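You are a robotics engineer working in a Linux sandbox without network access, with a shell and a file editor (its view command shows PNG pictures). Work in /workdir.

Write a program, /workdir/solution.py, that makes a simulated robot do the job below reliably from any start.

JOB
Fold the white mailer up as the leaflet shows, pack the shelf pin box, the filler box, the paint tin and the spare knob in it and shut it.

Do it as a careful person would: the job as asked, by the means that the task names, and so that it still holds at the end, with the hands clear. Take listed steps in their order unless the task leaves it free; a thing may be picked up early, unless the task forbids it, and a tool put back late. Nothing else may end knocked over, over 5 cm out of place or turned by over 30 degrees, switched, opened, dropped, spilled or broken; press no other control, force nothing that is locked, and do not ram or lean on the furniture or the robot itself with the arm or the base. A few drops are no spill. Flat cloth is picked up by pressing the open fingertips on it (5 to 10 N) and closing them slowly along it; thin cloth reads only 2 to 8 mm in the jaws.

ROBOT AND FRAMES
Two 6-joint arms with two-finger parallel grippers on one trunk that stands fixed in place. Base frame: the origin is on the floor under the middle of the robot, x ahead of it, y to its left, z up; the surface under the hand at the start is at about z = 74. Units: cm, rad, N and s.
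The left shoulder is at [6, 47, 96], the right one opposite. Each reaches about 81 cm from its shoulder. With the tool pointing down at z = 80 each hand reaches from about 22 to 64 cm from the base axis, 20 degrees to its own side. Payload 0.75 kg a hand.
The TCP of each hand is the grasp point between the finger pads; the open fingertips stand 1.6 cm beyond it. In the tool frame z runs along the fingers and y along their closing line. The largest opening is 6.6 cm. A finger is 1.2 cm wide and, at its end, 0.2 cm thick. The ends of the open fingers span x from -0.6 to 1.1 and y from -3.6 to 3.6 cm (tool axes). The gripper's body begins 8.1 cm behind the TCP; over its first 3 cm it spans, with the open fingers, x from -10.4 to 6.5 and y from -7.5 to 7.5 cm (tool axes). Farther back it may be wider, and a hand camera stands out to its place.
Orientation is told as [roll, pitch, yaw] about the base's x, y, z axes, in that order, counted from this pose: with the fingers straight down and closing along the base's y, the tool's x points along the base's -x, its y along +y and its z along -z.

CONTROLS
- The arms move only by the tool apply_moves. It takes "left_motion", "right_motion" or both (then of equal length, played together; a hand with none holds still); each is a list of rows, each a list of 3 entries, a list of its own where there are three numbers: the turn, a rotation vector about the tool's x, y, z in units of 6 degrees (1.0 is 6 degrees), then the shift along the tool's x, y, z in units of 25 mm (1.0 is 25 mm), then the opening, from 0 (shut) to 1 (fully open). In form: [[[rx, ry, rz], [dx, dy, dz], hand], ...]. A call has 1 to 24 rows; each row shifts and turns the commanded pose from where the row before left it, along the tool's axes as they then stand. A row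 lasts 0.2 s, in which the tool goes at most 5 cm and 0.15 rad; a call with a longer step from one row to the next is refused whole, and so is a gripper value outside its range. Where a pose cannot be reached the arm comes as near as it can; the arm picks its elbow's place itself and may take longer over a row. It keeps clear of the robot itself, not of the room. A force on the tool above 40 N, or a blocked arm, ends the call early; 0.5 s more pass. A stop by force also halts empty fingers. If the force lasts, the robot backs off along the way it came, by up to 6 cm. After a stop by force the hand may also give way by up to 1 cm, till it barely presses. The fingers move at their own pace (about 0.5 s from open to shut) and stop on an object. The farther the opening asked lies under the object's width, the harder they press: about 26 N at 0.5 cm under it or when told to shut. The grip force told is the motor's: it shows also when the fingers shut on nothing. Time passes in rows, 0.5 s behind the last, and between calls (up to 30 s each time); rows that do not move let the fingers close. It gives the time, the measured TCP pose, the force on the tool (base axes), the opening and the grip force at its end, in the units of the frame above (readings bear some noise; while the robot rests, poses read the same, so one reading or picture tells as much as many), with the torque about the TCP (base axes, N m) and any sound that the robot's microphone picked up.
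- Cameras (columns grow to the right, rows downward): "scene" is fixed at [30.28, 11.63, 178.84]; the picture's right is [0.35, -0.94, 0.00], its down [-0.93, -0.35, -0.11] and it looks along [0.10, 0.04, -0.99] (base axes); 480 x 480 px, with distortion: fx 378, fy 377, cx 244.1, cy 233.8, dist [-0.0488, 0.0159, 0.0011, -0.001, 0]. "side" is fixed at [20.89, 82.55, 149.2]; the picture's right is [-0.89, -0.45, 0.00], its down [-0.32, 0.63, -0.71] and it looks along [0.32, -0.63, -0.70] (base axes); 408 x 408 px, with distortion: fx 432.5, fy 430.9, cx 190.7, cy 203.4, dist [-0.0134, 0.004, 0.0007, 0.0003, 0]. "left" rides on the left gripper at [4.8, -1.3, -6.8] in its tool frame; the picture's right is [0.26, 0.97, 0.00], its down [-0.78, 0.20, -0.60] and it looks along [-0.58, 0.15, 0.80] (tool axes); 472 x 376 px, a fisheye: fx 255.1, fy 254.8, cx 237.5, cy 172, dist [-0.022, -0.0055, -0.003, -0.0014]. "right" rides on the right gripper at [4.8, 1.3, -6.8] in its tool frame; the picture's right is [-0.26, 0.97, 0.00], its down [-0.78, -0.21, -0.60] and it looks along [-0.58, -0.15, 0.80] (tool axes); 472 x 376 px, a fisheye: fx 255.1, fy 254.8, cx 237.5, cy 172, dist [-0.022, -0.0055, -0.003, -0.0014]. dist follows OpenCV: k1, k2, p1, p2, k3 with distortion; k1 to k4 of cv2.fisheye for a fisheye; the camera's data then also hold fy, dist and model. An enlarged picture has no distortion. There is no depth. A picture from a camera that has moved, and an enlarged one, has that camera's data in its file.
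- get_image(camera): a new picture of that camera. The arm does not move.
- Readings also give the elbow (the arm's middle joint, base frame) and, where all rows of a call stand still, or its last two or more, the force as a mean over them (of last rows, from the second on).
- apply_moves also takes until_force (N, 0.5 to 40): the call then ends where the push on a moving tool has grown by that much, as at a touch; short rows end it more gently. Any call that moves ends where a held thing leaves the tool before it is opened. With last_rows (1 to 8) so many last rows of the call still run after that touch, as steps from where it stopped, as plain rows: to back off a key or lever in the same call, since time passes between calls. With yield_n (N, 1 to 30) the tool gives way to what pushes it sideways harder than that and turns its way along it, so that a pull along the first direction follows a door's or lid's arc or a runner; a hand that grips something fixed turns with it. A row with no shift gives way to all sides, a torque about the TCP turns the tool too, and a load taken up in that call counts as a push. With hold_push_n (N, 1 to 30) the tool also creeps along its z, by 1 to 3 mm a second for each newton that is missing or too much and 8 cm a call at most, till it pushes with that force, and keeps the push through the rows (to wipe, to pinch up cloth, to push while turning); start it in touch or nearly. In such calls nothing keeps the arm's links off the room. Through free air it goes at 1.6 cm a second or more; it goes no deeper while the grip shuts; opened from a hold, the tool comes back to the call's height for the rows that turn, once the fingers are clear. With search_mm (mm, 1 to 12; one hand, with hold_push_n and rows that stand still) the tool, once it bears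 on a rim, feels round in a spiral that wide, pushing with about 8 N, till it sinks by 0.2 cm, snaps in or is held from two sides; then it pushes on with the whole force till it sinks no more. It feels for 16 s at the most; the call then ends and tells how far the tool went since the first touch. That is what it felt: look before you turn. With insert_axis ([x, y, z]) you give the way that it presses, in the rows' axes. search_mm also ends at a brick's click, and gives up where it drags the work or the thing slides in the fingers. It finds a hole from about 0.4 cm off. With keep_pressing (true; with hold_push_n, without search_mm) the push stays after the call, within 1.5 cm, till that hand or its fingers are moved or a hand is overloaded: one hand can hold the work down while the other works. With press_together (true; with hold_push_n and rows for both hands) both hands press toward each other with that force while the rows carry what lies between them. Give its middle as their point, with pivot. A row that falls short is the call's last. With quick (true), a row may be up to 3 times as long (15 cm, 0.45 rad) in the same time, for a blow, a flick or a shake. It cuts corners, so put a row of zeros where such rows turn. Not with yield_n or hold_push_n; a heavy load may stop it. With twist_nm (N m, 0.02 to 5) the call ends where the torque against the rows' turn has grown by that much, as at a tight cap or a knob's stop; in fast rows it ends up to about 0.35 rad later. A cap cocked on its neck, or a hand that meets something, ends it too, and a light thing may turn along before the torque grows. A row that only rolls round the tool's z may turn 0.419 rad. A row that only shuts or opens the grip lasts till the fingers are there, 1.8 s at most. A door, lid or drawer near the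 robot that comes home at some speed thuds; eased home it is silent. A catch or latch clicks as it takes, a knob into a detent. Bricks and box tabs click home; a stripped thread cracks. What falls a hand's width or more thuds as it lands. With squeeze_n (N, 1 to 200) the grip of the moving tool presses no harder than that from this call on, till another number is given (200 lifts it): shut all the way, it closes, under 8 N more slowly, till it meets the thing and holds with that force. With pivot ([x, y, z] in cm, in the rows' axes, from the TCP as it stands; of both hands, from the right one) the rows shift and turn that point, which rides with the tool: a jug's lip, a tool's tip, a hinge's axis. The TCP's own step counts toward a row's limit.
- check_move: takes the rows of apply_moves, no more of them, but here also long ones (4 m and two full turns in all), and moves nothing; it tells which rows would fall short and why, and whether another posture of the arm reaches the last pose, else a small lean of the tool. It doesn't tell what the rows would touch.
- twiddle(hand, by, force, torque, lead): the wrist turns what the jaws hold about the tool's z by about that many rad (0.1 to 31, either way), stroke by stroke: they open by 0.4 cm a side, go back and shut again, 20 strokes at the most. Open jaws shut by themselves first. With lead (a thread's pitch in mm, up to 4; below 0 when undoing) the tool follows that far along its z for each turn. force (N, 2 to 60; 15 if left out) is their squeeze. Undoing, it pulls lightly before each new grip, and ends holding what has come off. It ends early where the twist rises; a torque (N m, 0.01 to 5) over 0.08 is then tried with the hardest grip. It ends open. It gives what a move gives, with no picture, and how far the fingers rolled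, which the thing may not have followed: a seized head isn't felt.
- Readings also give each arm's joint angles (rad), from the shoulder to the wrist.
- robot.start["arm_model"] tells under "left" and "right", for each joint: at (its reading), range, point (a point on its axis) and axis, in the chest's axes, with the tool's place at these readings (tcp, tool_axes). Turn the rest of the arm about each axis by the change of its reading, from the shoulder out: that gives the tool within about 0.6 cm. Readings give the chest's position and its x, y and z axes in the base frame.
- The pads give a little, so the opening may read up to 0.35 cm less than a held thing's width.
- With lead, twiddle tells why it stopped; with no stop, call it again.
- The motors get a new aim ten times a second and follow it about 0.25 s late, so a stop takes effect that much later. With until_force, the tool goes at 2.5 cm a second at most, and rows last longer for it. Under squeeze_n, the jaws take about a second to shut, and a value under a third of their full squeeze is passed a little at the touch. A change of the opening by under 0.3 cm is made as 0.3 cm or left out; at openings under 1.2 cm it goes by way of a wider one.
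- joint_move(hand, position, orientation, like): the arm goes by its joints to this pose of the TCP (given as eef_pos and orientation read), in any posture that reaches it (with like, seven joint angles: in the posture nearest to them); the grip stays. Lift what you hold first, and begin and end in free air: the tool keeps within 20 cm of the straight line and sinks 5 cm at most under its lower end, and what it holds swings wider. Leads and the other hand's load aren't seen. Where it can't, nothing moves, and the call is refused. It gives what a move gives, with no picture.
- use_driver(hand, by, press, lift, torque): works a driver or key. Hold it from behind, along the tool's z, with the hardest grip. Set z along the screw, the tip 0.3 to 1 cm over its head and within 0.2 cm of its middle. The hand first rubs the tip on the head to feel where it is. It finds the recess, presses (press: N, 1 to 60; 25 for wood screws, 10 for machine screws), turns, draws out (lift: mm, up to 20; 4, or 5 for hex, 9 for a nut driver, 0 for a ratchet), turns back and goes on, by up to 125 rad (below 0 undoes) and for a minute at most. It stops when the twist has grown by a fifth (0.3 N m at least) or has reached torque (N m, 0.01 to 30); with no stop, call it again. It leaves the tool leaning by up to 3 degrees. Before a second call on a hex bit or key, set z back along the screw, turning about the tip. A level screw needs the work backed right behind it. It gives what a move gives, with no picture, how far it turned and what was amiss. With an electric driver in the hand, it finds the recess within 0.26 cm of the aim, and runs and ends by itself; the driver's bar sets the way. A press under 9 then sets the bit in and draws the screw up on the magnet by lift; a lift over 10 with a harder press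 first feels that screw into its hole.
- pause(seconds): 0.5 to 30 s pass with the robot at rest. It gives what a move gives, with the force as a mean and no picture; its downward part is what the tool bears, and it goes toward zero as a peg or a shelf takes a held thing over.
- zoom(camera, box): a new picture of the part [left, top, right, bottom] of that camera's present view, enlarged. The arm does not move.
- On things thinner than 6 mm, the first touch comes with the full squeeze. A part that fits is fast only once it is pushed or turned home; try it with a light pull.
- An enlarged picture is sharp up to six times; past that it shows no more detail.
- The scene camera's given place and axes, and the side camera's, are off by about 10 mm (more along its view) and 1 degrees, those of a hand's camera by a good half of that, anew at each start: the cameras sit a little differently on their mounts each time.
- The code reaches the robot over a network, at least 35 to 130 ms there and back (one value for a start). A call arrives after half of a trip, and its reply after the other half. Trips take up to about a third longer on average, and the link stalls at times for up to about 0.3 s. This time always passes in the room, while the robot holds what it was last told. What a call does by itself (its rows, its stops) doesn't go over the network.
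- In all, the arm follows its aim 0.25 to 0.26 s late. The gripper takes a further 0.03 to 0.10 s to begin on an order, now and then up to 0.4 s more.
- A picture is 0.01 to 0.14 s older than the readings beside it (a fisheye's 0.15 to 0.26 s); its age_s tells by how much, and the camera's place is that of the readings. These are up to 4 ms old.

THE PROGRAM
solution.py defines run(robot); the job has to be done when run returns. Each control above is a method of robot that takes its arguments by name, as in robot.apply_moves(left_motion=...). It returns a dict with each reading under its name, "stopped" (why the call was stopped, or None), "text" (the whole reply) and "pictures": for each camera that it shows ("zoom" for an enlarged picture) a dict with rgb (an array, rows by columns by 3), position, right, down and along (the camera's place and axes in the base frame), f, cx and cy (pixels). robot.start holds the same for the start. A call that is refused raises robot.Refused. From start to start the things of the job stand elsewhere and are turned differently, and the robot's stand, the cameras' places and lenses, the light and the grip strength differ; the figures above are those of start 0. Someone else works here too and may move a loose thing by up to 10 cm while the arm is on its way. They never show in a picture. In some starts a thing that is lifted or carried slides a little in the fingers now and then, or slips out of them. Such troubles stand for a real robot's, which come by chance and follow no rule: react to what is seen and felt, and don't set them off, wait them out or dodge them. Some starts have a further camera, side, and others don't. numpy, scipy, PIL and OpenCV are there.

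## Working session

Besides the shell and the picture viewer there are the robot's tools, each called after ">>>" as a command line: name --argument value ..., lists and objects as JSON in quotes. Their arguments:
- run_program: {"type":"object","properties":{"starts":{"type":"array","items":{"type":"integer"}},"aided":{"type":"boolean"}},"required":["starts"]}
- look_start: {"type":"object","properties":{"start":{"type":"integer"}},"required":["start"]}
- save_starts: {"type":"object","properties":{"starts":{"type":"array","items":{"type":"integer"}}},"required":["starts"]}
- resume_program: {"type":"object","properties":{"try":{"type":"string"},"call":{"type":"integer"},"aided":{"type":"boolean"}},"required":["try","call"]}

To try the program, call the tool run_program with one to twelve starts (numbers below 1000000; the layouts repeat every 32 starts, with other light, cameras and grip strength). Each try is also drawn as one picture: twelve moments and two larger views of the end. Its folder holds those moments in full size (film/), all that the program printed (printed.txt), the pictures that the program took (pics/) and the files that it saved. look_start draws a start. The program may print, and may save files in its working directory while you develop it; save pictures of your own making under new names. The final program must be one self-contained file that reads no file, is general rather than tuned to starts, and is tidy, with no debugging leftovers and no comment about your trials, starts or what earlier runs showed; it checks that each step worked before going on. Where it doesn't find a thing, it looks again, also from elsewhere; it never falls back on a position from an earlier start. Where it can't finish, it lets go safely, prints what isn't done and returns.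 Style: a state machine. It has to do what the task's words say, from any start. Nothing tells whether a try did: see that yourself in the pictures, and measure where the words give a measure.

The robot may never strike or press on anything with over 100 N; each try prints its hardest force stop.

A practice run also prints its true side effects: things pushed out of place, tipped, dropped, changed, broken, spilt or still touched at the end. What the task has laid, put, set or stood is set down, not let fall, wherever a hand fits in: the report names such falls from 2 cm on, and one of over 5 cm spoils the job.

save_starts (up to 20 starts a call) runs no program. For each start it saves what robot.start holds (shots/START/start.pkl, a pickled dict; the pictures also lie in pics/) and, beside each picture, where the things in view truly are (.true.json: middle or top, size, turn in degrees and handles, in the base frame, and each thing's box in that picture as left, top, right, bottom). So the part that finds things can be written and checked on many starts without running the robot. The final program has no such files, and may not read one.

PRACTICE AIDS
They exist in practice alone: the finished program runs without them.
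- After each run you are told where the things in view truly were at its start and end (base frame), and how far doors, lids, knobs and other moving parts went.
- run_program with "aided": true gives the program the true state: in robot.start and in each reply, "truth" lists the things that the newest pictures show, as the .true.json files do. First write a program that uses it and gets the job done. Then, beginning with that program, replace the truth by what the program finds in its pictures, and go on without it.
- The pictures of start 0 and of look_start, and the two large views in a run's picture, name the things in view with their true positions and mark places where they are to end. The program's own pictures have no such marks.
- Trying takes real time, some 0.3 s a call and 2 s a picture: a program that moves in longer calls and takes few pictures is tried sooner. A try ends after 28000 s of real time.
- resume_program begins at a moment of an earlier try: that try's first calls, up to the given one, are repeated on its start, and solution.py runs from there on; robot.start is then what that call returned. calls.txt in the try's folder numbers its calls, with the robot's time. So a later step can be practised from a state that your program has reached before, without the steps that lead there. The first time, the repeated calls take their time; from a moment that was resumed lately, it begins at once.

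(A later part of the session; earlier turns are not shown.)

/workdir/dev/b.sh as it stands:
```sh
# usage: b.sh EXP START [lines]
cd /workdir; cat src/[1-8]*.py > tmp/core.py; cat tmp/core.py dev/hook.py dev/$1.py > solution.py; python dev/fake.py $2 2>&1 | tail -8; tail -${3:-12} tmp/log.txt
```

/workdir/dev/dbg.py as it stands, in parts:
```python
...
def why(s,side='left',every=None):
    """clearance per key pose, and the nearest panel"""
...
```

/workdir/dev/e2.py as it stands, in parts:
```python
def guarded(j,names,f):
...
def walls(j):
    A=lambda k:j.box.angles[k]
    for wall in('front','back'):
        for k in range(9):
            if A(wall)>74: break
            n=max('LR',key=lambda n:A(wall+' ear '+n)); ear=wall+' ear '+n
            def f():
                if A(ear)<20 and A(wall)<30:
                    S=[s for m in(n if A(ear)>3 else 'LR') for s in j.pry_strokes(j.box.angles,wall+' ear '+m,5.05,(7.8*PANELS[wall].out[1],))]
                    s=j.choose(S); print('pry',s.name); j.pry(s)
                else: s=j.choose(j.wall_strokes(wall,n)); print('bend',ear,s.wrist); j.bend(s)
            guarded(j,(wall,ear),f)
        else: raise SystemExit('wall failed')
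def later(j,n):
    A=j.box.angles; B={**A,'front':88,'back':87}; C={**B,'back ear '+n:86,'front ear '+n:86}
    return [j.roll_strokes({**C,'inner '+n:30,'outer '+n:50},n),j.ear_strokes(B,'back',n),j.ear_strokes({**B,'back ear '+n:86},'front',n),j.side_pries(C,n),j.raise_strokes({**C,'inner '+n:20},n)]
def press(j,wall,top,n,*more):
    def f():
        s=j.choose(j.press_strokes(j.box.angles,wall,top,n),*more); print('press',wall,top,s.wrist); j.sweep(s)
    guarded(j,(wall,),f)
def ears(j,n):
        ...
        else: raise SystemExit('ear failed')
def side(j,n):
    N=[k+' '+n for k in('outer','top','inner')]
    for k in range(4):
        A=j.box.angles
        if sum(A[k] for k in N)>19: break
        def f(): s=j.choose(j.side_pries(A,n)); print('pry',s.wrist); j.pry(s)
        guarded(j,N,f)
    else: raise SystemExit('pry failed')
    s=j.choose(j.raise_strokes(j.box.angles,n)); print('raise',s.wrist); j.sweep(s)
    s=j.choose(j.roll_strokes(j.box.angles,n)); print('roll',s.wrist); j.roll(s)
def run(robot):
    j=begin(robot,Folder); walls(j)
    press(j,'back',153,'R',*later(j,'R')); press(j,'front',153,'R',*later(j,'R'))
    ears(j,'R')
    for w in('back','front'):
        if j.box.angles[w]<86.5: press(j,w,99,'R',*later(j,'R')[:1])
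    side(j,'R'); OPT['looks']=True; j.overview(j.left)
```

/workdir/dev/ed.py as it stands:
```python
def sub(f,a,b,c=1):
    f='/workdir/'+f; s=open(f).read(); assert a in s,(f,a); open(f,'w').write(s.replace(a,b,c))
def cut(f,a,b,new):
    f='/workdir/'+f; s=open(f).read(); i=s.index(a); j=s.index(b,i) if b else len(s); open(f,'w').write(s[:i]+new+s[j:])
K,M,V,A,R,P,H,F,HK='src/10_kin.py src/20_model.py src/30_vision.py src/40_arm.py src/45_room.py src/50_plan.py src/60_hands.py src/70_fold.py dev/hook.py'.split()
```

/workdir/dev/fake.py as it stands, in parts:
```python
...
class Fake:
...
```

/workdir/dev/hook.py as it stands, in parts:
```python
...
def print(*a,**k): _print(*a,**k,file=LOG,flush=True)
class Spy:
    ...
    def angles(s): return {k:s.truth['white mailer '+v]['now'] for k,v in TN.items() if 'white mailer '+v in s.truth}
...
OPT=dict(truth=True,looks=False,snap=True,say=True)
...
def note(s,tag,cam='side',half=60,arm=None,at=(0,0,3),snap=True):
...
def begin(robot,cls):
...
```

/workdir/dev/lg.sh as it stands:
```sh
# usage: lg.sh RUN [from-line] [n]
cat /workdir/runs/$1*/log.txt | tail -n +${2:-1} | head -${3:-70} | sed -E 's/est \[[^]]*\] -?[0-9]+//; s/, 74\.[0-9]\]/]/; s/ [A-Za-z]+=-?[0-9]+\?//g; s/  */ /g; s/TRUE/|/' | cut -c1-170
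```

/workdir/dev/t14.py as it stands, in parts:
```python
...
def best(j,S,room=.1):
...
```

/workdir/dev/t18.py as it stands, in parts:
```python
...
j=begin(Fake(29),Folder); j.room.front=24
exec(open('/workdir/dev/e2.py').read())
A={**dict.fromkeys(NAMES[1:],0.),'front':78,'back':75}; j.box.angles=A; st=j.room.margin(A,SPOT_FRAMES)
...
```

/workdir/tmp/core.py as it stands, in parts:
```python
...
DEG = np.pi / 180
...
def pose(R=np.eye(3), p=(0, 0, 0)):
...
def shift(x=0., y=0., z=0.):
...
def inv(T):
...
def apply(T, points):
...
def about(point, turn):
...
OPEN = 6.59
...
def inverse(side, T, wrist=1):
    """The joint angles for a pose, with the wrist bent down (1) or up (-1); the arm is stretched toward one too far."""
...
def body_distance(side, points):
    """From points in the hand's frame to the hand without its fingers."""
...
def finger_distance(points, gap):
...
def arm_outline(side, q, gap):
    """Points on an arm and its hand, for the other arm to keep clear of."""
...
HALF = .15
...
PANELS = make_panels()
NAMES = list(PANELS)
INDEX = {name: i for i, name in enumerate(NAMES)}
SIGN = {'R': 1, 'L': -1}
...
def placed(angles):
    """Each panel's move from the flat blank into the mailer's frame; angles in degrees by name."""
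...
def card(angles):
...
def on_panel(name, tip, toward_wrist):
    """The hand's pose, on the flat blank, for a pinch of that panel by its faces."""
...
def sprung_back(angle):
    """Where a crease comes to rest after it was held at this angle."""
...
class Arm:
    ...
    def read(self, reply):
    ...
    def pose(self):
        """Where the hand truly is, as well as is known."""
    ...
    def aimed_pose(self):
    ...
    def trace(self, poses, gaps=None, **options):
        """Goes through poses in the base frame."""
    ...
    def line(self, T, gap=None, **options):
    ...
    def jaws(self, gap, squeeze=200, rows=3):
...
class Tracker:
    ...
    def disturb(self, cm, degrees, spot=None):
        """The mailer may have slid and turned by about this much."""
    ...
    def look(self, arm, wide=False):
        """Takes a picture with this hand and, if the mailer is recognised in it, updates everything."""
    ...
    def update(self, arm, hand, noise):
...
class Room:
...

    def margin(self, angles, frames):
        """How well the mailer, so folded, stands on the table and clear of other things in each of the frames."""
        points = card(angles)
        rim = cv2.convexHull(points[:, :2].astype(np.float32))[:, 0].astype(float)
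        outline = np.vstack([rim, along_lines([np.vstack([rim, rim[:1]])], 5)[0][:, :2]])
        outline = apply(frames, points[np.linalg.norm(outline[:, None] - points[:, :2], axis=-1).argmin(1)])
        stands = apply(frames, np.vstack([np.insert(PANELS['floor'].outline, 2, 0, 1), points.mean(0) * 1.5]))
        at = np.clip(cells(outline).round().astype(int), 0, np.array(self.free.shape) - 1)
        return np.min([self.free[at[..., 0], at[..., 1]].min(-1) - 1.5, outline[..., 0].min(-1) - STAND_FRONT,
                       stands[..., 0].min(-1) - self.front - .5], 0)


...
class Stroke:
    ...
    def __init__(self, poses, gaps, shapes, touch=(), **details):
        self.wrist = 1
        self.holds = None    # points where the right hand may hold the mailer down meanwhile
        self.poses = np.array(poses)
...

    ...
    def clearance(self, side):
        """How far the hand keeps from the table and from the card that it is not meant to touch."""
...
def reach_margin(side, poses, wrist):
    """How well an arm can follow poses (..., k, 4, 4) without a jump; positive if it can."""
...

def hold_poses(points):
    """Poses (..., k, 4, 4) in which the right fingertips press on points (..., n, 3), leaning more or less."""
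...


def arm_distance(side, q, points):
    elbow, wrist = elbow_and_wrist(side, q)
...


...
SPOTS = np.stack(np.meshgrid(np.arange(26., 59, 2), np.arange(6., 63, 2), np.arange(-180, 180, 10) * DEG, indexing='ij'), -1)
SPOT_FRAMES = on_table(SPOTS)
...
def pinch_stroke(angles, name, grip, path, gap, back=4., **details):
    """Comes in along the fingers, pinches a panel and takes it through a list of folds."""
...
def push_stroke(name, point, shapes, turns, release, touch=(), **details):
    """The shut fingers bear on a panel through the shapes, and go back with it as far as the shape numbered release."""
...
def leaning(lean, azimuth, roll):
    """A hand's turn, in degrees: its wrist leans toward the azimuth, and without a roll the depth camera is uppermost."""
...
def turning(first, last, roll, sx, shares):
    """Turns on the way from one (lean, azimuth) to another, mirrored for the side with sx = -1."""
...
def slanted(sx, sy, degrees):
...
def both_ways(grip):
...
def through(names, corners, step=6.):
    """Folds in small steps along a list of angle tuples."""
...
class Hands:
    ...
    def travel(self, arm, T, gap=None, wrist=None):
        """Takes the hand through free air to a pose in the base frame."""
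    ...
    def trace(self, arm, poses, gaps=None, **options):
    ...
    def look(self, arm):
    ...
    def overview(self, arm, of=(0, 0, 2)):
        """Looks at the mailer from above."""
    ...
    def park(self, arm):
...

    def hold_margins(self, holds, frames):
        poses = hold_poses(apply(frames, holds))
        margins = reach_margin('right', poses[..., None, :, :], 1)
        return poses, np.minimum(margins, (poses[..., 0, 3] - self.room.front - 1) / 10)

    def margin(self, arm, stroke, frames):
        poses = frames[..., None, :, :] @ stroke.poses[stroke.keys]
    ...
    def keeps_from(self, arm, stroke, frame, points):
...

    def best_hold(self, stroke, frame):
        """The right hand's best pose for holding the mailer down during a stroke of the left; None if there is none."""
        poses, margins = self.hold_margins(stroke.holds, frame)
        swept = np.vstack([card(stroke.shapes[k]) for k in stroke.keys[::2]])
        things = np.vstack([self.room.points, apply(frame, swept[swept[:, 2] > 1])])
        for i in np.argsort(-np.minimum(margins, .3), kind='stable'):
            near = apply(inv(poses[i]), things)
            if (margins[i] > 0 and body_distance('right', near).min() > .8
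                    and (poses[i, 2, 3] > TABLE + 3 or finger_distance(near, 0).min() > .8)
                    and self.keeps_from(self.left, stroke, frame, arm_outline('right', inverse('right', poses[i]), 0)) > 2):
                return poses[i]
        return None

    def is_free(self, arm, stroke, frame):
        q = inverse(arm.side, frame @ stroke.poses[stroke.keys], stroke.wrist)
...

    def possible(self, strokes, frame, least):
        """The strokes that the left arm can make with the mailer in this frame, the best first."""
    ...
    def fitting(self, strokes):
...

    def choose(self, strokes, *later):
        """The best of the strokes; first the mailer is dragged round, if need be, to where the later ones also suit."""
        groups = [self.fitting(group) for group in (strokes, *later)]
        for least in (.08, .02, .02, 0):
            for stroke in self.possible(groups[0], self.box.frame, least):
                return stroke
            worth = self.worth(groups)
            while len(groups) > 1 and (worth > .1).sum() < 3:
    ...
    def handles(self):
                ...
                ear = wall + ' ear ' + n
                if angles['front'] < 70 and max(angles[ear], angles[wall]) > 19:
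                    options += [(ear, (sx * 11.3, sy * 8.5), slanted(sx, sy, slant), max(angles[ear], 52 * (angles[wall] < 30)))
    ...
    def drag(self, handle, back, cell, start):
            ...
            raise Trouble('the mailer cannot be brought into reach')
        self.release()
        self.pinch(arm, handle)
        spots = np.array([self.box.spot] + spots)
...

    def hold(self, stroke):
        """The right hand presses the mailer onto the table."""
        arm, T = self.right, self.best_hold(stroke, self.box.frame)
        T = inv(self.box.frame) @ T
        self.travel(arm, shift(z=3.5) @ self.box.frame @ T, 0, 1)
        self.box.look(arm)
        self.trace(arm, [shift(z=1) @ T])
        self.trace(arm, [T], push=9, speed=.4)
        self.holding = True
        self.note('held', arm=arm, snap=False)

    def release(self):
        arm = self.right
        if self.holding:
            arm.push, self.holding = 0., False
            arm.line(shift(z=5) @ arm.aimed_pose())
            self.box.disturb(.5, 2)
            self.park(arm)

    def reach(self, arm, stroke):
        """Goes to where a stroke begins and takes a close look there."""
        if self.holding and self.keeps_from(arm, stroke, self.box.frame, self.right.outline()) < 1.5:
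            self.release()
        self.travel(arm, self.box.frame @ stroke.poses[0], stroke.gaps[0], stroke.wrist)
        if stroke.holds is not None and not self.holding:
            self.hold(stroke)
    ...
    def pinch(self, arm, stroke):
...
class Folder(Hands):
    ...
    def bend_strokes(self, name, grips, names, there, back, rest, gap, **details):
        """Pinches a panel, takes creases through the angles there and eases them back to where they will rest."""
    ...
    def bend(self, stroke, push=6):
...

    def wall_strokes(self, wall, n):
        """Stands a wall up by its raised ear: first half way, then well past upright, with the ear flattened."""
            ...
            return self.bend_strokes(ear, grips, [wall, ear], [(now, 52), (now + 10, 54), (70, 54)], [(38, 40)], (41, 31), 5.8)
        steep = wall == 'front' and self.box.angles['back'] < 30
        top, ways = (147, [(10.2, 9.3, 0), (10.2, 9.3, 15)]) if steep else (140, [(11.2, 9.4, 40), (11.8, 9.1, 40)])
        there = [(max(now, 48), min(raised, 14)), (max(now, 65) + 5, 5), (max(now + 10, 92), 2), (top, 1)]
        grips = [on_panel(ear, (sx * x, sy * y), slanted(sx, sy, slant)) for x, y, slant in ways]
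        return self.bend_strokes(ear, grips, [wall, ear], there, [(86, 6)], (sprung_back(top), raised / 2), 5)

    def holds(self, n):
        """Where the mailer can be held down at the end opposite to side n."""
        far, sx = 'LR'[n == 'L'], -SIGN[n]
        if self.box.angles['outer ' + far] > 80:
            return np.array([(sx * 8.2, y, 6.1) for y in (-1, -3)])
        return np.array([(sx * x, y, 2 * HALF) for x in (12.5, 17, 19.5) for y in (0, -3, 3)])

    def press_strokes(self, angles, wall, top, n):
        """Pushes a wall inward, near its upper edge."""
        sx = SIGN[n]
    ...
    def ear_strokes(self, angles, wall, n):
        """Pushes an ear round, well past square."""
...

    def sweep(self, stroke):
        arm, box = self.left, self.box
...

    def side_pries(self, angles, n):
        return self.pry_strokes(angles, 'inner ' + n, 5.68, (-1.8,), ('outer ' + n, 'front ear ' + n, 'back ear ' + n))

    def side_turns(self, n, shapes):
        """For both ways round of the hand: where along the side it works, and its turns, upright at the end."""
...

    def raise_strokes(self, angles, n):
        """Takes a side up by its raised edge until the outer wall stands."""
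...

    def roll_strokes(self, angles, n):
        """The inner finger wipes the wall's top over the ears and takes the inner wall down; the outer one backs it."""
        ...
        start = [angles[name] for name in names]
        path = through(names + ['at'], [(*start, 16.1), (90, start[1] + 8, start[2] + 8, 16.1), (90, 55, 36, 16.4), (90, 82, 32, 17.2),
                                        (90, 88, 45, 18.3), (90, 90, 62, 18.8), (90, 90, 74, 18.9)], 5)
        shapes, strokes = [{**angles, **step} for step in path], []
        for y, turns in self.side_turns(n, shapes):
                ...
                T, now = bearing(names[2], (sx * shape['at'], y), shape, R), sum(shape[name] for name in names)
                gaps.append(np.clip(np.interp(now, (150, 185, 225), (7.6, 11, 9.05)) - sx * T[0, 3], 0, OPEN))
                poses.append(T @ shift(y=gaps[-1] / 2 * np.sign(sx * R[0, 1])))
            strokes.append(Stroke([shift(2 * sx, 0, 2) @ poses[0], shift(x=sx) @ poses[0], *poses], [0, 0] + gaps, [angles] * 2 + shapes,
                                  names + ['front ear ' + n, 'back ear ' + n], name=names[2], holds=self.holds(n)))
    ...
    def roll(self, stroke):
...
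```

View /workdir/runs/042_start29/m.png

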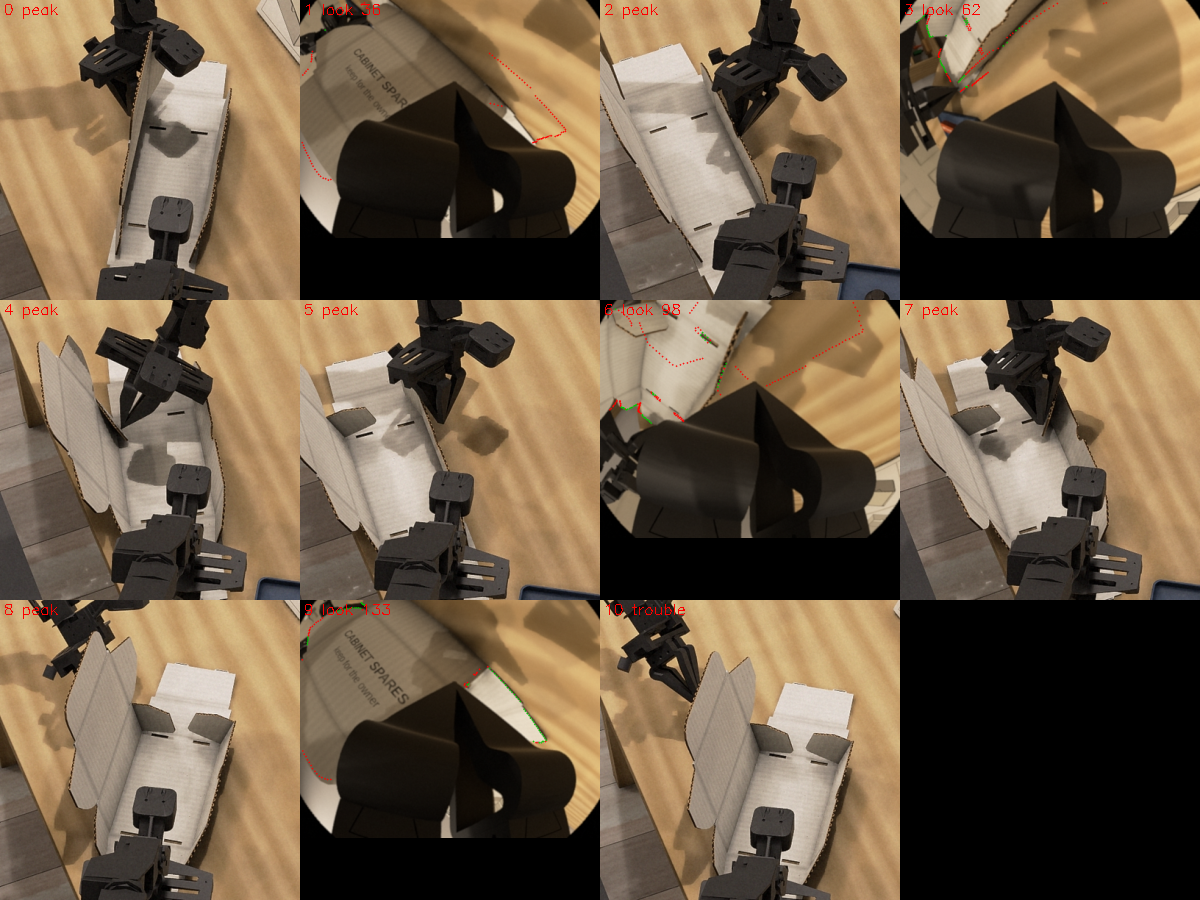

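```bash
cd /workdir
python - <<'E'
exec(open('/workdir/dev/ed.py').read())
cut(P,'def hold_poses','def arm_distance','')
sub(P,"self.holds = None    # points where the right hand may hold the mailer down meanwhile","self.holds = None    # poses in which the right hand may hold the mailer meanwhile")
cut(H,'    def hold_margins','    def margin','''    def hold_margins(self, holds, frames):
        poses = frames[..., None, :, :] @ holds
        margins = reach_margin('right', poses[..., None, :, :], 1)
        return poses, np.minimum(margins, (poses[..., 0, 3] - self.room.front - 4) / 10)

''')
cut(H,'    def best_hold','    def is_free','''    def best_hold(self, stroke, frame):
        """The right hand's best pose for holding the mailer during a stroke of the left; None if there is none."""
        poses, margins = self.hold_margins(stroke.holds, frame)
        swept = np.vstack([card(stroke.shapes[k]) for k in stroke.keys[::2]])
        things = np.vstack([self.room.points, apply(frame, swept[swept[:, 2] > 1])])
        for i in np.argsort(-np.minimum(margins, .3), kind='stable'):
            near, outline = apply(inv(poses[i]), things), arm_outline('right', inverse('right', poses[i]), OPEN)
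            if (margins[i] > 0 and body_distance('right', near).min() > .8
                    and (stroke.holds[i, 2, 3] > 3 or finger_distance(near, OPEN).min() > .8)
                    and self.keeps_from(self.left, stroke, frame, outline) > 2):
                return stroke.holds[i]
        return None

''')
cut(H,'    def hold(self','    def reach(','''    def hold(self, stroke):
        """The right hand pinches the mailer's wall, or presses a flap onto the table with both fingertips."""
        arm, T = self.right, self.best_hold(stroke, self.box.frame)
        pinches = T[2, 3] > 3
        self.travel(arm, self.box.frame @ shift(z=3.5) @ T, 3.5 if pinches else OPEN, 1)
        self.box.look(arm)
        self.holding = True
        self.trace(arm, [shift(z=1) @ T])
        self.trace(arm, [T], push=0 if pinches else 12, speed=.4)
        if pinches:
            arm.jaws(0, 26, 6)
            self.box.disturb(.5, 3)
        self.note('held', arm=arm, snap=False)

    def release(self):
        arm = self.right
        if self.holding:
            arm.push, self.holding = 0., False
            with contextlib.suppress(Slipped):
                arm.jaws(max(arm.grip, 3.5))
            arm.line(shift(z=5) @ arm.aimed_pose())
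            self.box.disturb(.5, 2)
            self.park(arm)

''')
sub(H,"""        if self.holding and self.keeps_from(arm, stroke, self.box.frame, self.right.outline()) < 1.5:
""","""        if self.holding and (stroke.holds is None or self.keeps_from(arm, stroke, self.box.frame, self.right.outline()) < 1.5):
""")
sub(H,"        self.release()\n        self.pinch(arm, handle)","        self.pinch(arm, handle)")
sub(H,"if angles['front'] < 70 and max(","if angles['front'] < 60 and max(")
cut(F,'    def holds(','    def press_strokes','''    def holds(self, n):
        """How the right hand can hold the mailer at the end opposite to side n."""
        sx = -SIGN[n]
        if self.box.angles['outer ' + 'LR'[n == 'L']] > 80:
            return np.array([pose(leaning(lean, 90 - 90 * sx, 0), (sx * x, -5.4, 4.2)) for lean, x in ((15, 5.5), (30, 4.3), (45, 3))])
        return np.array([pose(leaning(lean, 90 - 90 * sx + aside, 0), (sx * x, 0, 2 * HALF + .5 * np.sin(lean * DEG)))
                         for x in (12.5, 18.5) for lean in (20, 33, 45) for aside in (0, -25, 25)])

''')
cut(F,'    def side_pries','    def side_turns','''    def tilt_strokes(self, angles, n):
        """Tips the mailer by its front wall onto a side's flap, which the table then creases."""
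        sx, outer, strokes = SIGN[n], PANELS['outer ' + n], []
        tilts = np.r_[np.linspace(0, 50, 8), np.linspace(43, 0, 7)] * DEG
        for slant in (0, -20):
            for grip in both_ways(on_panel('front', (sx * 3, -8.8), slanted(sx, -1, slant))):
                stroke = pinch_stroke(angles, 'front', grip, [{'front': 86}] * len(tilts), 4, peak=10, rest={'outer ' + n: 23, 'front': 84})
                stroke.poses[2:] = np.array([about(outer.crease, -outer.axis * tilt) for tilt in tilts]) @ stroke.poses[2:]
                strokes.append(stroke)
        return strokes

''')
cut(F,'    def raise_strokes','    def roll_strokes','')
cut(F,'        path = through(names + [','        shapes, strokes =','''        path = through(names + ['at'], [(*start, 19.5), (max(start[0], 55), start[1] + 4, start[2] + 4, 18.6), (90, start[1] + 8, start[2] + 8, 17.8),
                                        (90, 88, start[2] + 14, 18), (90, 90, 55, 18.6), (90, 90, 74, 18.9)], 5)
''')
sub(F,"                gaps.append(np.clip(","                T[2, 3] = max(T[2, 3], .8)\n                gaps.append(np.clip(")
sub(F,"[shift(2 * sx, 0, 2) @ poses[0], shift(x=sx) @ poses[0], *poses]","[shift(3.5 * sx, 0, 2) @ poses[0], shift(x=1.5 * sx) @ poses[0], *poses]")
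cut('dev/e2.py','def later','def press','''def later(j,n):
    A=j.box.angles; B={**A,'front':88,'back':87}; C={**B,'back ear '+n:86,'front ear '+n:86}
    return [j.roll_strokes({**C,'outer '+n:23},n),j.ear_strokes(B,'back',n),j.ear_strokes({**B,'back ear '+n:86},'front',n),j.tilt_strokes(C,n)]
''')
cut('dev/e2.py','def side',None,'''def side(j,n):
    N=[k+' '+n for k in('outer','top','inner')]
    for k in range(3):
        A=j.box.angles
        if A[N[0]]>12: break
        def f(): s=j.choose(j.tilt_strokes(A,n),*later(j,n)[:1]); print('tilt',s.wrist); j.bend(s,0)
        guarded(j,N,f)
    else: raise SystemExit('tilt failed')
    for w in('back','front'):
        if j.box.angles[w]<85: press(j,w,100,n,*later(j,n)[:1])
    s=j.choose(j.roll_strokes(j.box.angles,n)); print('roll',s.wrist); j.roll(s)
def run(robot):
    j=begin(robot,Folder); walls(j)
    press(j,'back',155,'R',*later(j,'R')); press(j,'front',155,'R',*later(j,'R'))
    ears(j,'R'); side(j,'R'); OPT['looks']=True; j.overview(j.left)
''')
E
export NOW='{"front wall":80,"back wall":79,"left front ear":9}' AT='[54.3,63.1,68]'; time sh dev/b.sh e2 29 18
```

```text
FAKE ok 79 calls 135.00000000000088
begin TRUE [54.3, 63.1, 74.1] 68 F=80 B=79 feL=9
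drag by front to [44. 26. 70.]
press back 155 1
press front 155 1
ear back ear R 1
ear front ear R 1
tilt 1
press back 100 1
press front 100 1
roll 1
real	0m55.722s
user	0m54.853s
sys	0m0.467s
```

>>> resume_program --try "039_start29" --call 318 --aided true

```text
start 29: the program crashed; ended at 799 s after 95 calls; force stops 0; side effects: spares left inner is still touched; picture: runs/043_start29/film.png
truly, at the start (base frame, cm): white mailer middle [46.4, 25.6, 74.1], turned -66.0 degrees; shelf pin box middle [46.0, -19.1, 75.4], turned 152.0 degrees; white mailer inside top [46.8, 25.8, 74.3], turned -66.0 degrees; filler box middle [39.9, -14.3, 75.3], turned -125.0 degrees; paint tin middle [51.1, -10.9, 75.5], turned 148.0 degrees; spare knob middle [44.9, -6.6, 75.5], turned 148.0 degrees; white mailer front wall middle [38.9, 22.2, 74.1], turned to 0.0 degrees (shut 90.0, open 0.0); white mailer right front ear middle [43.4, 12.3, 74.1], turned to -0.0 degrees (shut 90.0, open 0.0); white mailer right outer wall middle [51.3, 14.9, 74.1], turned to -0.0 degrees (shut 90.0, open 0.0); white mailer left front ear middle [34.5, 32.1, 74.1], turned to -0.0 degrees (shut 90.0, open 0.0); white mailer right wall top middle [52.6, 11.9, 74.1], turned to 0.0 degrees (shut 90.0, open 0.0); white mailer left outer wall middle [41.6, 36.3, 74.1], turned to -0.0 degrees (shut 90.0, open 0.0); white mailer back wall middle [54.0, 29.0, 74.1], turned to -0.0 degrees (shut 90.0, open 0.0); white mailer right inner wall middle [53.9, 9.0, 74.1], turned to 0.0 degrees (shut 90.0, open 0.0); white mailer right back ear middle [58.3, 19.1, 74.1], turned to 0.0 degrees (shut 90.0, open 0.0); shallow blue tray middle [45.4, -13.0, 74.7], turned 148.0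 degrees
truly, at the end (base frame, cm): white mailer middle [29.4, 20.7, 74.2], turned 106.0 degrees; shelf pin box middle [46.0, -19.1, 75.4], turned 152.0 degrees; white mailer inside top [29.0, 20.6, 74.3], turned 106.0 degrees; filler box middle [39.9, -14.3, 75.3], turned -125.0 degrees; paint tin middle [51.1, -10.9, 75.5], turned 148.0 degrees; spare knob middle [44.9, -6.6, 75.5], turned 148.0 degrees; white mailer left inner wall middle [34.3, 3.2, 74.1], turned to 0.2 degrees (shut 90.0, open 0.0); white mailer left wall top middle [33.4, 6.3, 74.1], turned to -0.2 degrees (shut 90.0, open 0.0); white mailer right front ear middle [31.4, 32.4, 77.0], turned to 16.0 degrees (shut 90.0, open 0.0); white mailer left outer wall middle [32.6, 9.4, 74.2], turned to -0.0 degrees (shut 90.0, open 0.0); white mailer left back ear middle [26.4, 8.6, 76.8], turned to 5.2 degrees (shut 90.0, open 0.0); white mailer left front ear middle [37.9, 11.8, 76.9], turned to -3.4 degrees (shut 90.0, open 0.0); white mailer right outer wall middle [26.3, 32.0, 74.1], turned to -0.0 degrees (shut 90.0, open 0.0); white mailer right wall top middle [25.4, 35.1, 74.2], turned to 1.3 degrees (shut 90.0, open 0.0); white mailer front wall middle [34.9, 22.2, 77.0], turned to 84.6 degrees (shut 90.0, open 0.0); white mailer right inner wall middle [24.6, 38.2, 74.3], turned to 1.3 degrees (shut 90.0, open 0.0)
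truly, parts that move: white mailer front wall turns from 90 (shut) to 0 (open) degrees: 0 at the start, 0 to 143 on the way, 84.6 at the end; white mailer right front ear turns from 90 (shut) to 0 (open) degrees: -0 at the start, -13.7 to 16.2 on the way, 16 at the end; white mailer right outer wall turns from 90 (shut) to 0 (open) degrees: -0 at the start, -4.5 to 0.3 on the way, -0 at the end; white mailer left front ear turns from 90 (shut) to 0 (open) degrees: -0 at the start, -16.4 to 9.2 on the way, -3.4 at the end; white mailer right wall top turns from 90 (shut) to 0 (open) degrees: 0 at the start, 0 to 1.8 on the way, 1.3 at the end; white mailer left outer wall turns from 90 (shut) to 0 (open) degrees: -0 at the start, -0 to 4.1 on the way, -0 at the end; white mailer back wall turns from 90 (shut) to 0 (open) degrees: -0 at the start, -0 to 111 on the way, 70.5 at the end; white mailer right inner wall turns from 90 (shut) to 0 (open) degrees: 0 at the start, 0 to 1.3 on the way, 1.3 at the end
ear failed
```

```bash
cd /workdir && sh dev/lg.sh 043 5 50
```

```text
 look21l 0.71/58 B=78 | [44.4, 25.8] 70 F=78 B=75 feL=9 beL=9
press back 155 1
 look27r 0.67/98 | [44.4, 25.8] 70 B=75 feL=9 beL=9
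 held@30 gap 6.57 Fz 20 | [44.4, 25.7] 70 B=75 feL=9 beL=9
 look31l 0.69/43 | [44.4, 25.7] 70 B=75 feL=9 beL=9
 peak@34 gap 0.00 Fz 10 | [47.6, 24.8] 61 tilt 4 B=111 beL=-6 oL=4 beR=11 wR=5 oR=-2
 look36l FAIL 0.33/30 B=88 beL=9 | [47.7, 24.8] 61 B=79 feL=9 beL=5
 with truth True 0.57
drag by front to [38. 20. 80.]
 look43l 0.80/47 | [47.7, 25.1] 62 F=78 B=78 feL=9
 look49l 0.75/51 B=78 | [38.2, 19.5] 80 F=78 B=71 feL=9
 with truth True 0.80
press front 155 1
 look55r 0.61/115 | [38.2, 19.5] 80 F=78 feL=9 beL=5
 held@58 gap 6.60 Fz 20 | [38.2, 19.5] 80 F=78 feL=9 beL=5
 look59l 0.87/63 | [38.2, 19.5] 80 F=78 feL=9 beL=5
 peak@62 gap 0.00 Fz 9 | [38.1, 19.5] 80 F=143 B=71 feL=-16 beL=5 feR=-14
 look64l 0.73/69 feL=9 | [38.1, 19.6] 80 F=84 feL=-4 beL=5
 with truth True 0.86
ear back ear R 1
 look67l 0.89/33 | [38.1, 19.6] 80 feL=-4 beL=5
 peak@71 gap 0.00 Fz -4 | [38.3, 19.5] 80 F=84 B=70 feL=-4 beL=5 beR=151
 look73l 0.88/101 | [38.3, 19.5] 80 feL=-4 beL=5 beR=88
ear front ear R 1
 look76l 0.76/78 | [38.3, 19.5] 80 F=84 feL=-4 beL=5
 peak@79 gap 0.00 Fz 2 | [36.2, 20.1] 86 tilt 1 F=112 feL=-3 beL=5 feR=14 beR=88 oR=-4 tR=2
 look81l FAIL 0.15/22 feR=86 | [35.3, 20.4] 88 feL=-3 beL=5 feR=16 beR=88
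 with truth True 0.88
ear front ear R 1
 look83l 0.86/97 | [35.3, 20.4] 88 feL=-3 beL=5 feR=16 beR=88
 peak@86 gap 0.00 Fz 2 | [33.1, 20.7] 95 tilt 1 F=106 feL=-3 beL=5 feR=16 beR=88 oR=-3
 look88l FAIL 0.13/19 feR=86 | [32.7, 20.7] 96 feL=-3 beL=5 feR=16 beR=88
 with truth True 0.88
ear front ear R 1
 look90l 0.86/92 | [32.7, 20.7] 96 feL=-3 beL=5 feR=16 beR=88
 peak@93 gap 0.00 Fz 3 | [30.0, 20.7] 104 F=102 feL=-3 beL=5 feR=16 beR=88 oR=-2
 look95l FAIL 0.19/28 F=80 feR=86 | [29.4, 20.7] 106 F=85 feL=-3 beL=5 feR=16
 with truth True 0.86
```

View /workdir/runs/043_start29/m.png

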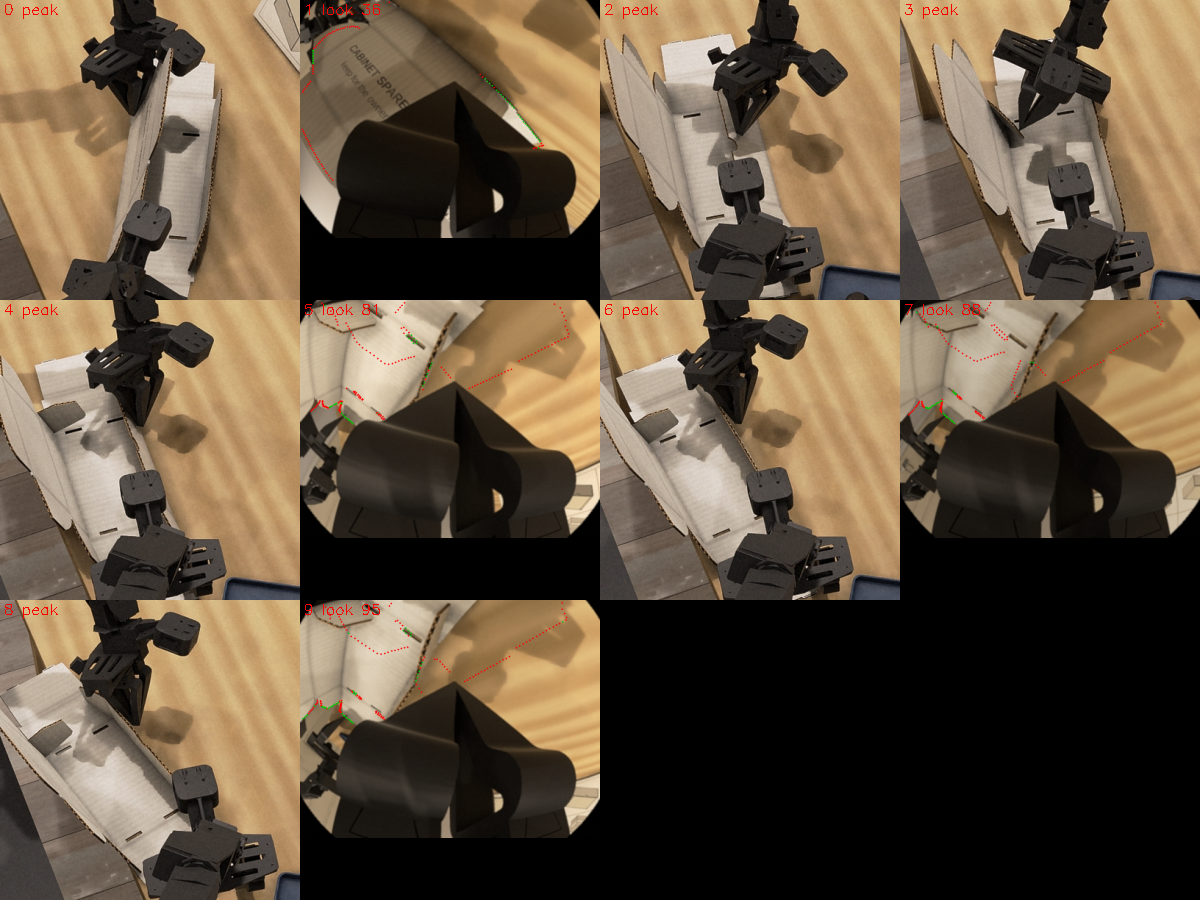

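```bash
cd /workdir
cat > dev/t18.py <<'E'
__name__='x'
exec(open('/workdir/dev/t14.py').read())
j=begin(Fake(29),Folder); j.room.front=24
exec(open('/workdir/dev/e2.py').read())
A={**dict.fromkeys(NAMES[1:],0.),'front':84,'back':76}; j.box.angles=A; st=j.room.margin(A,SPOT_FRAMES)
sel=(SPOTS[...,1]<42)&(st>0)&(abs(abs(SPOTS[...,2])-90*DEG)<60*DEG)
def cnt(s,FRS,br): return (reach_margin('left',FRS[:,None]@s.poses[s.keys],br)>.1)
for n in 'RL':
  if n=='L': A.update({k+' R':90 for k in('outer','top','inner','front ear','back ear')},front=88,back=88); st=j.room.margin(A,SPOT_FRAMES); sel=(SPOTS[...,1]<42)&(st>0)&(abs(abs(SPOTS[...,2])-90*DEG)<60*DEG)
  hm=j.hold_margins(j.holds(n),SPOT_FRAMES)[1].max(-1); idx=sel&(hm>.1); FRS=SPOT_FRAMES[idx]; ok=np.ones(len(FRS),bool); print(n,len(FRS))
  for i,g in enumerate(later(j,n)):
    m=np.any([cnt(s,FRS,br) for s in g if s.clearance('left')>.1 for br in(1,-1)],0)
    if i!=2: ok&=m
    print('  ',g[0].name,m.sum(),ok.sum())
  if ok.any(): print(SPOTS[idx][ok].min(0)/[1,1,DEG],SPOTS[idx][ok].max(0)/[1,1,DEG])
  sx=SIGN[n]; ear='front ear '+n; B={**A,'back ear '+n:88}; shapes=[{**B,**s} for s in through([ear],[0,153],14)]; f=np.linspace(0,1,len(shapes))[:,None]; out=[]
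  for first in [(l,a) for l in(20,30,40) for a in(-50,-70,-90)]:
    for last in [(l,a) for l in(24,32) for a in(-10,10)]:
     for roll in (0,-45,45,90,-90,135,-135,180):
      pt=(sx*12.2,-7.2); s=push_stroke(ear,pt,shapes,turning(first,last,roll,sx,f[:,0]),1)
      sh=[np.linalg.norm(s.poses[2+k,:3,3]-apply(placed(shapes[k])[INDEX[ear]],[(*pt,0)])[0]) for k in range(len(shapes))]
      c=s.clearance('left')
      if c>.5 and max(sh[:6])<.7:
        for br in(1,-1): m=cnt(s,FRS,br); out.append((int((m&ok).sum()),int(m.sum()),first,last,roll,br,round(float(c),1),round(float(max(sh[:6])),2),round(float(max(sh)),1)))
  print(*sorted(out)[::-1][:7],sep='\n')
E
time python dev/t18.py
```

```text
begin TRUE [46.4, 25.6, 74.1] -66 
R 473
   inner R 300 300
   back ear R 242 239
   front ear R 324 239
   front 358 239
[32.  6. 60.] [ 52.  36. 110.]
(186, 249, (20, -90), (32, -10), 180, 1, 0.7, 0.63, 1.0)
(186, 248, (20, -90), (32, 10), 180, 1, 1.4, 0.49, 0.5)
(186, 241, (20, -90), (24, 10), 180, 1, 1.7, 0.63, 0.8)
(162, 223, (30, -50), (32, -10), -45, 1, 0.8, 0.56, 1.6)
(162, 223, (30, -50), (24, -10), -45, 1, 1.1, 0.63, 1.5)
(162, 222, (30, -50), (32, 10), -45, 1, 0.6, 0.56, 0.6)
(162, 216, (30, -50), (24, 10), -45, 1, 0.9, 0.63, 0.8)
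L 204
   inner L 135 135
   back ear L 19 17
   front ear L 125 17
   front 144 13
[  38.    6. -130.] [  46.   18. -120.]
(13, 82, (40, -50), (32, -10), 0, -1, 0.6, 0.49, 1.2)
(13, 82, (40, -50), (24, -10), 135, 1, 0.7, 0.42, 1.5)
(13, 81, (40, -50), (32, 10), 135, 1, 0.6, 0.35, 0.5)
(13, 80, (40, -50), (32, -10), 180, 1, 0.6, 0.42, 1.2)
(13, 80, (40, -50), (32, -10), -45, -1, 0.5, 0.42, 2.0)
(13, 80, (40, -50), (24, 10), -45, -1, 0.8, 0.42, 1.1)
(13, 80, (40, -50), (24, -10), 0, -1, 0.7, 0.49, 1.3)
real	0m31.239s
user	0m30.289s
sys	0m0.984s
```

```bash
cd /workdir && python - <<'E'
exec(open('/workdir/dev/ed.py').read())
cut(F,"        steep = wall ==","    def holds(",'''        steep = wall == 'front' and self.box.angles['back'] < 30
        ways = [(10.2, 9.3, 0), (10.2, 9.3, 15), (10.8, 9.4, 30)] if steep else [(11.2, 9.4, 40), (11.8, 9.1, 40), (11.4, 9.3, 50)]
        there = [(max(now, 48), min(raised, 14)), (max(now, 65) + 5, 5), (max(now + 10, 92), 2), (126, 0), (top, -16)]
        grips = [on_panel(ear, (sx * x, sy * y), slanted(sx, sy, slant)) for x, y, slant in ways]
        return self.bend_strokes(ear, grips, [wall, ear], there, [(126, 0), (88, 3)], (sprung_back(top - 4), 3), 5)

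''')
sub(F,"def wall_strokes(self, wall, n):","def wall_strokes(self, wall, n, top=151):")
cut(F,'    def press_strokes','    def sweep','''    def nudge_strokes(self, angles):
        """Sets the back wall upright again by a light push on the far end of the lid."""
        shapes = [{**angles, **step} for step in through(['back'], [angles['back'], 103], 4)]
        return [push_stroke('tuck', (x, 24.6), shapes, [leaning(lean, azimuth, roll)] * len(shapes),
                            max(sum(shape['back'] < 82 for shape in shapes) - 1, 0), rest={'back': 85})
                for x, lean, azimuth in ((0, 30, 90), (3, 35, 30), (-3, 35, 150)) for roll in (0, 90, 180, -90)]

    def ear_strokes(self, angles, wall, n):
        """Pushes an ear round, well past square."""
        ear, sx, sy = wall + ' ear ' + n, SIGN[n], PANELS[wall].out[1]
        now = angles[wall]
        path = through([ear, wall], [(angles[ear], now), (angles[ear] + 25, now + 4), (110, now + 2), (153, now - 2)], 9)
        shapes, turned = [{**angles, **step} for step in path], np.array([step[ear] for step in path])
        ways = ([((20, -90), (32, 10), 180), ((30, -50), (32, 10), -45), ((40, -50), (32, 10), 135)] if wall == 'front' else
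                [((48, azimuth), (35, -65), roll) for azimuth in (-30, -15) for roll in (-45, 45)])
        return [push_stroke(ear, (sx * 12.2, sy * 7.3), shapes, turning(first, last, roll, sx, turned / 153),
                            max((turned < 80).sum() - 1, 0), rest={ear: 88, wall: now - 4}, holds=self.holds(n))
                for first, last, roll in ways]

''')
sub(F,"[{'front': 86}] * len(tilts)","[{'front': 91}] * len(tilts)")
# lazy later groups
sub(H,'''        groups = [self.fitting(group) for group in (strokes, *later)]
        for least in (.08, .02, .02, 0):
            for stroke in self.possible(groups[0], self.box.frame, least):
                return stroke
''','''        strokes = self.fitting(strokes)
        for least in (.08, .02, .02, 0):
            for stroke in self.possible(strokes, self.box.frame, least):
                return stroke
            groups = [strokes, *map(self.fitting, later())]
''')
sub(H,"def choose(self, strokes, *later):","def choose(self, strokes, later=tuple):")
cut('dev/e2.py','def later',None,'''def later(j,n,k=4):
    def f():
        A=j.box.angles; C={**A,'front':85,'back':85,'back ear '+n:88,'front ear '+n:88}
        G=[lambda:j.roll_strokes({**C,'outer '+n:23},n),lambda:j.nudge_strokes({**C,'back':72}),lambda:j.tilt_strokes(C,n),lambda:j.ear_strokes({**A,'back ear '+n:88},'front',n)]
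        return [g() for g in G[:k]]
    return f
def ears(j,n):
    for wall in('back','front'):
        ear=wall+' ear '+n
        for k in range(3):
            A=j.box.angles
            if A[ear]>73: break
            def f():
                s=j.choose(j.ear_strokes(A,wall,n),later(j,n)); print('ear',ear,s.wrist); j.sweep(s)
            guarded(j,(wall,ear),f)
        else: raise SystemExit('ear failed')
def side(j,n):
    N=[k+' '+n for k in('outer','top','inner')]
    for k in range(3):
        A=j.box.angles
        if A[N[0]]>12: break
        def f(): s=j.choose(j.tilt_strokes(A,n),later(j,n,2)); print('tilt',s.wrist); j.bend(s,0)
        guarded(j,N,f)
    else: raise SystemExit('tilt failed')
    if j.box.angles['back']<83: s=j.choose(j.nudge_strokes(j.box.angles),later(j,n,1)); print('nudge',s.wrist); j.sweep(s)
    s=j.choose(j.roll_strokes(j.box.angles,n)); print('roll',s.wrist); j.roll(s)
def run(robot):
    j=begin(robot,Folder); walls(j)
    ears(j,'R'); side(j,'R'); OPT['looks']=True; j.overview(j.left)
''')
sub('dev/e2.py',"for k in range(9):\n            if A(wall)>74: break","for k in range(9):\n            if A(wall)>82.5 or k and A(wall)>74 or wall=='back' and A('back')>60 and A('back ear R')>50: break")
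E
cat src/[1-8]*.py > tmp/core.py; cat > dev/t18.py <<'E'
__name__='x'
exec(open('/workdir/dev/t14.py').read())
j=begin(Fake(29),Folder)
exec(open('/workdir/dev/e2.py').read())
for wall,B in(('front',dict(front=41)),('back',dict(front=85,back=41)),('front',dict(front=80,back=79))):
  for n in 'L':
    j.box.angles=A={**dict.fromkeys(NAMES[1:],0.),**B,wall+' ear '+n:31}; st=j.room.margin(A,SPOT_FRAMES)
    S=j.wall_strokes(wall,n); print(wall,[round(float(s.clearance('left')),1) for s in S])
    if wall=='back':
        for s in S[:4]: print(why(s)[-150:])
    try: line(wall,best(j,S),st)
    except Exception as e: print(e)
A={**dict.fromkeys(NAMES[1:],0.),'front':85,'back':72}; j.box.angles=A; st=j.room.margin(A,SPOT_FRAMES); S=j.nudge_strokes(A);print([round(float(s.clearance('left')),1) for s in S]); line('nudge',best(j,S),st)
E
python dev/t18.py
```

```text
begin TRUE [46.4, 25.6, 74.1] -66 
front [0.1, 0.1, 0.8, 0.8, 1.5, 1.5]
front            0.46 1022 ####+..#......############+......### [50. 54. 20.]
back [-0.4, 0.9, -0.2, 1.2, 0.6, 0.7]
L 3:-0.3b:wL 5:-0.4b:wL 8:-0.4b:wL 10:-0.3b:wL 13:-0.2b:wL 16:-0.2b:wL 18:0.2b:wL 21:0.8b:wL 24:0.4b:wL 26:0.1b:wL 29:-0.2b:wL 31:-0.3b:wL 34:-0.4b:wL
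0:2.7f:wL 3:1.0f:wL 5:0.9f:wL 8:1.1f:wL 10:1.1f:wL 13:1.2f:wL 16:1.2f:wL 18:1.0f:wL 21:1.0f:wL 24:0.9f:wL 26:1.1f:wL 29:1.2f:wL 31:1.1f:wL 34:1.1f:wL
L 3:-0.2b:wL 5:-0.2b:wL 8:-0.2b:wL 10:-0.2b:wL 13:-0.2b:wL 16:-0.2b:wL 18:0.3b:wL 21:1.0b:wL 24:0.5b:wL 26:0.1b:wL 29:-0.2b:wL 31:-0.2b:wL 34:-0.2b:wL
0:3.4f:wL 3:1.7f:wL 5:1.6f:wL 8:1.7f:wL 10:1.7f:wL 13:1.7f:wL 16:1.8f:wL 18:1.6f:wL 21:1.2b:iL 24:1.6f:wL 26:1.7f:wL 29:1.7f:wL 31:1.7f:wL 34:1.7f:wL
back             0.41  638 .......+############++#######+...... [ 52.  18. -60.]
front [-1.9, 0.5, -1.6, 1.0, 0.1, 0.6]
front            0.51 1711 .......########+++#+.###########+... [54. 62. 60.]
[3.1, 3.1, 3.1, 3.1, 3.0, 3.2, 3.0, 3.2, 3.0, 3.2, 3.0, 3.2]
nudge            0.84 5715 #################################### [ 52.  60. 160.]
```

```bash
cd /workdir && export NOW='{"front wall":80,"back wall":79,"left front ear":9,"left back ear":9}' AT='[54.3,63.1,68]'; time sh dev/b.sh e2 29 18
```

```text
FAKE ok 80 calls 138.4000000000007
begin TRUE [54.3, 63.1, 74.1] 68 F=80 B=79 feL=9
bend front ear L 1
bend back ear L 1
drag by front to [42. 30. 70.]
ear back ear R 1
ear front ear R 1
tilt 1
nudge 1
roll 1
real	0m14.188s
user	0m13.968s
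sys	0m0.417s
```

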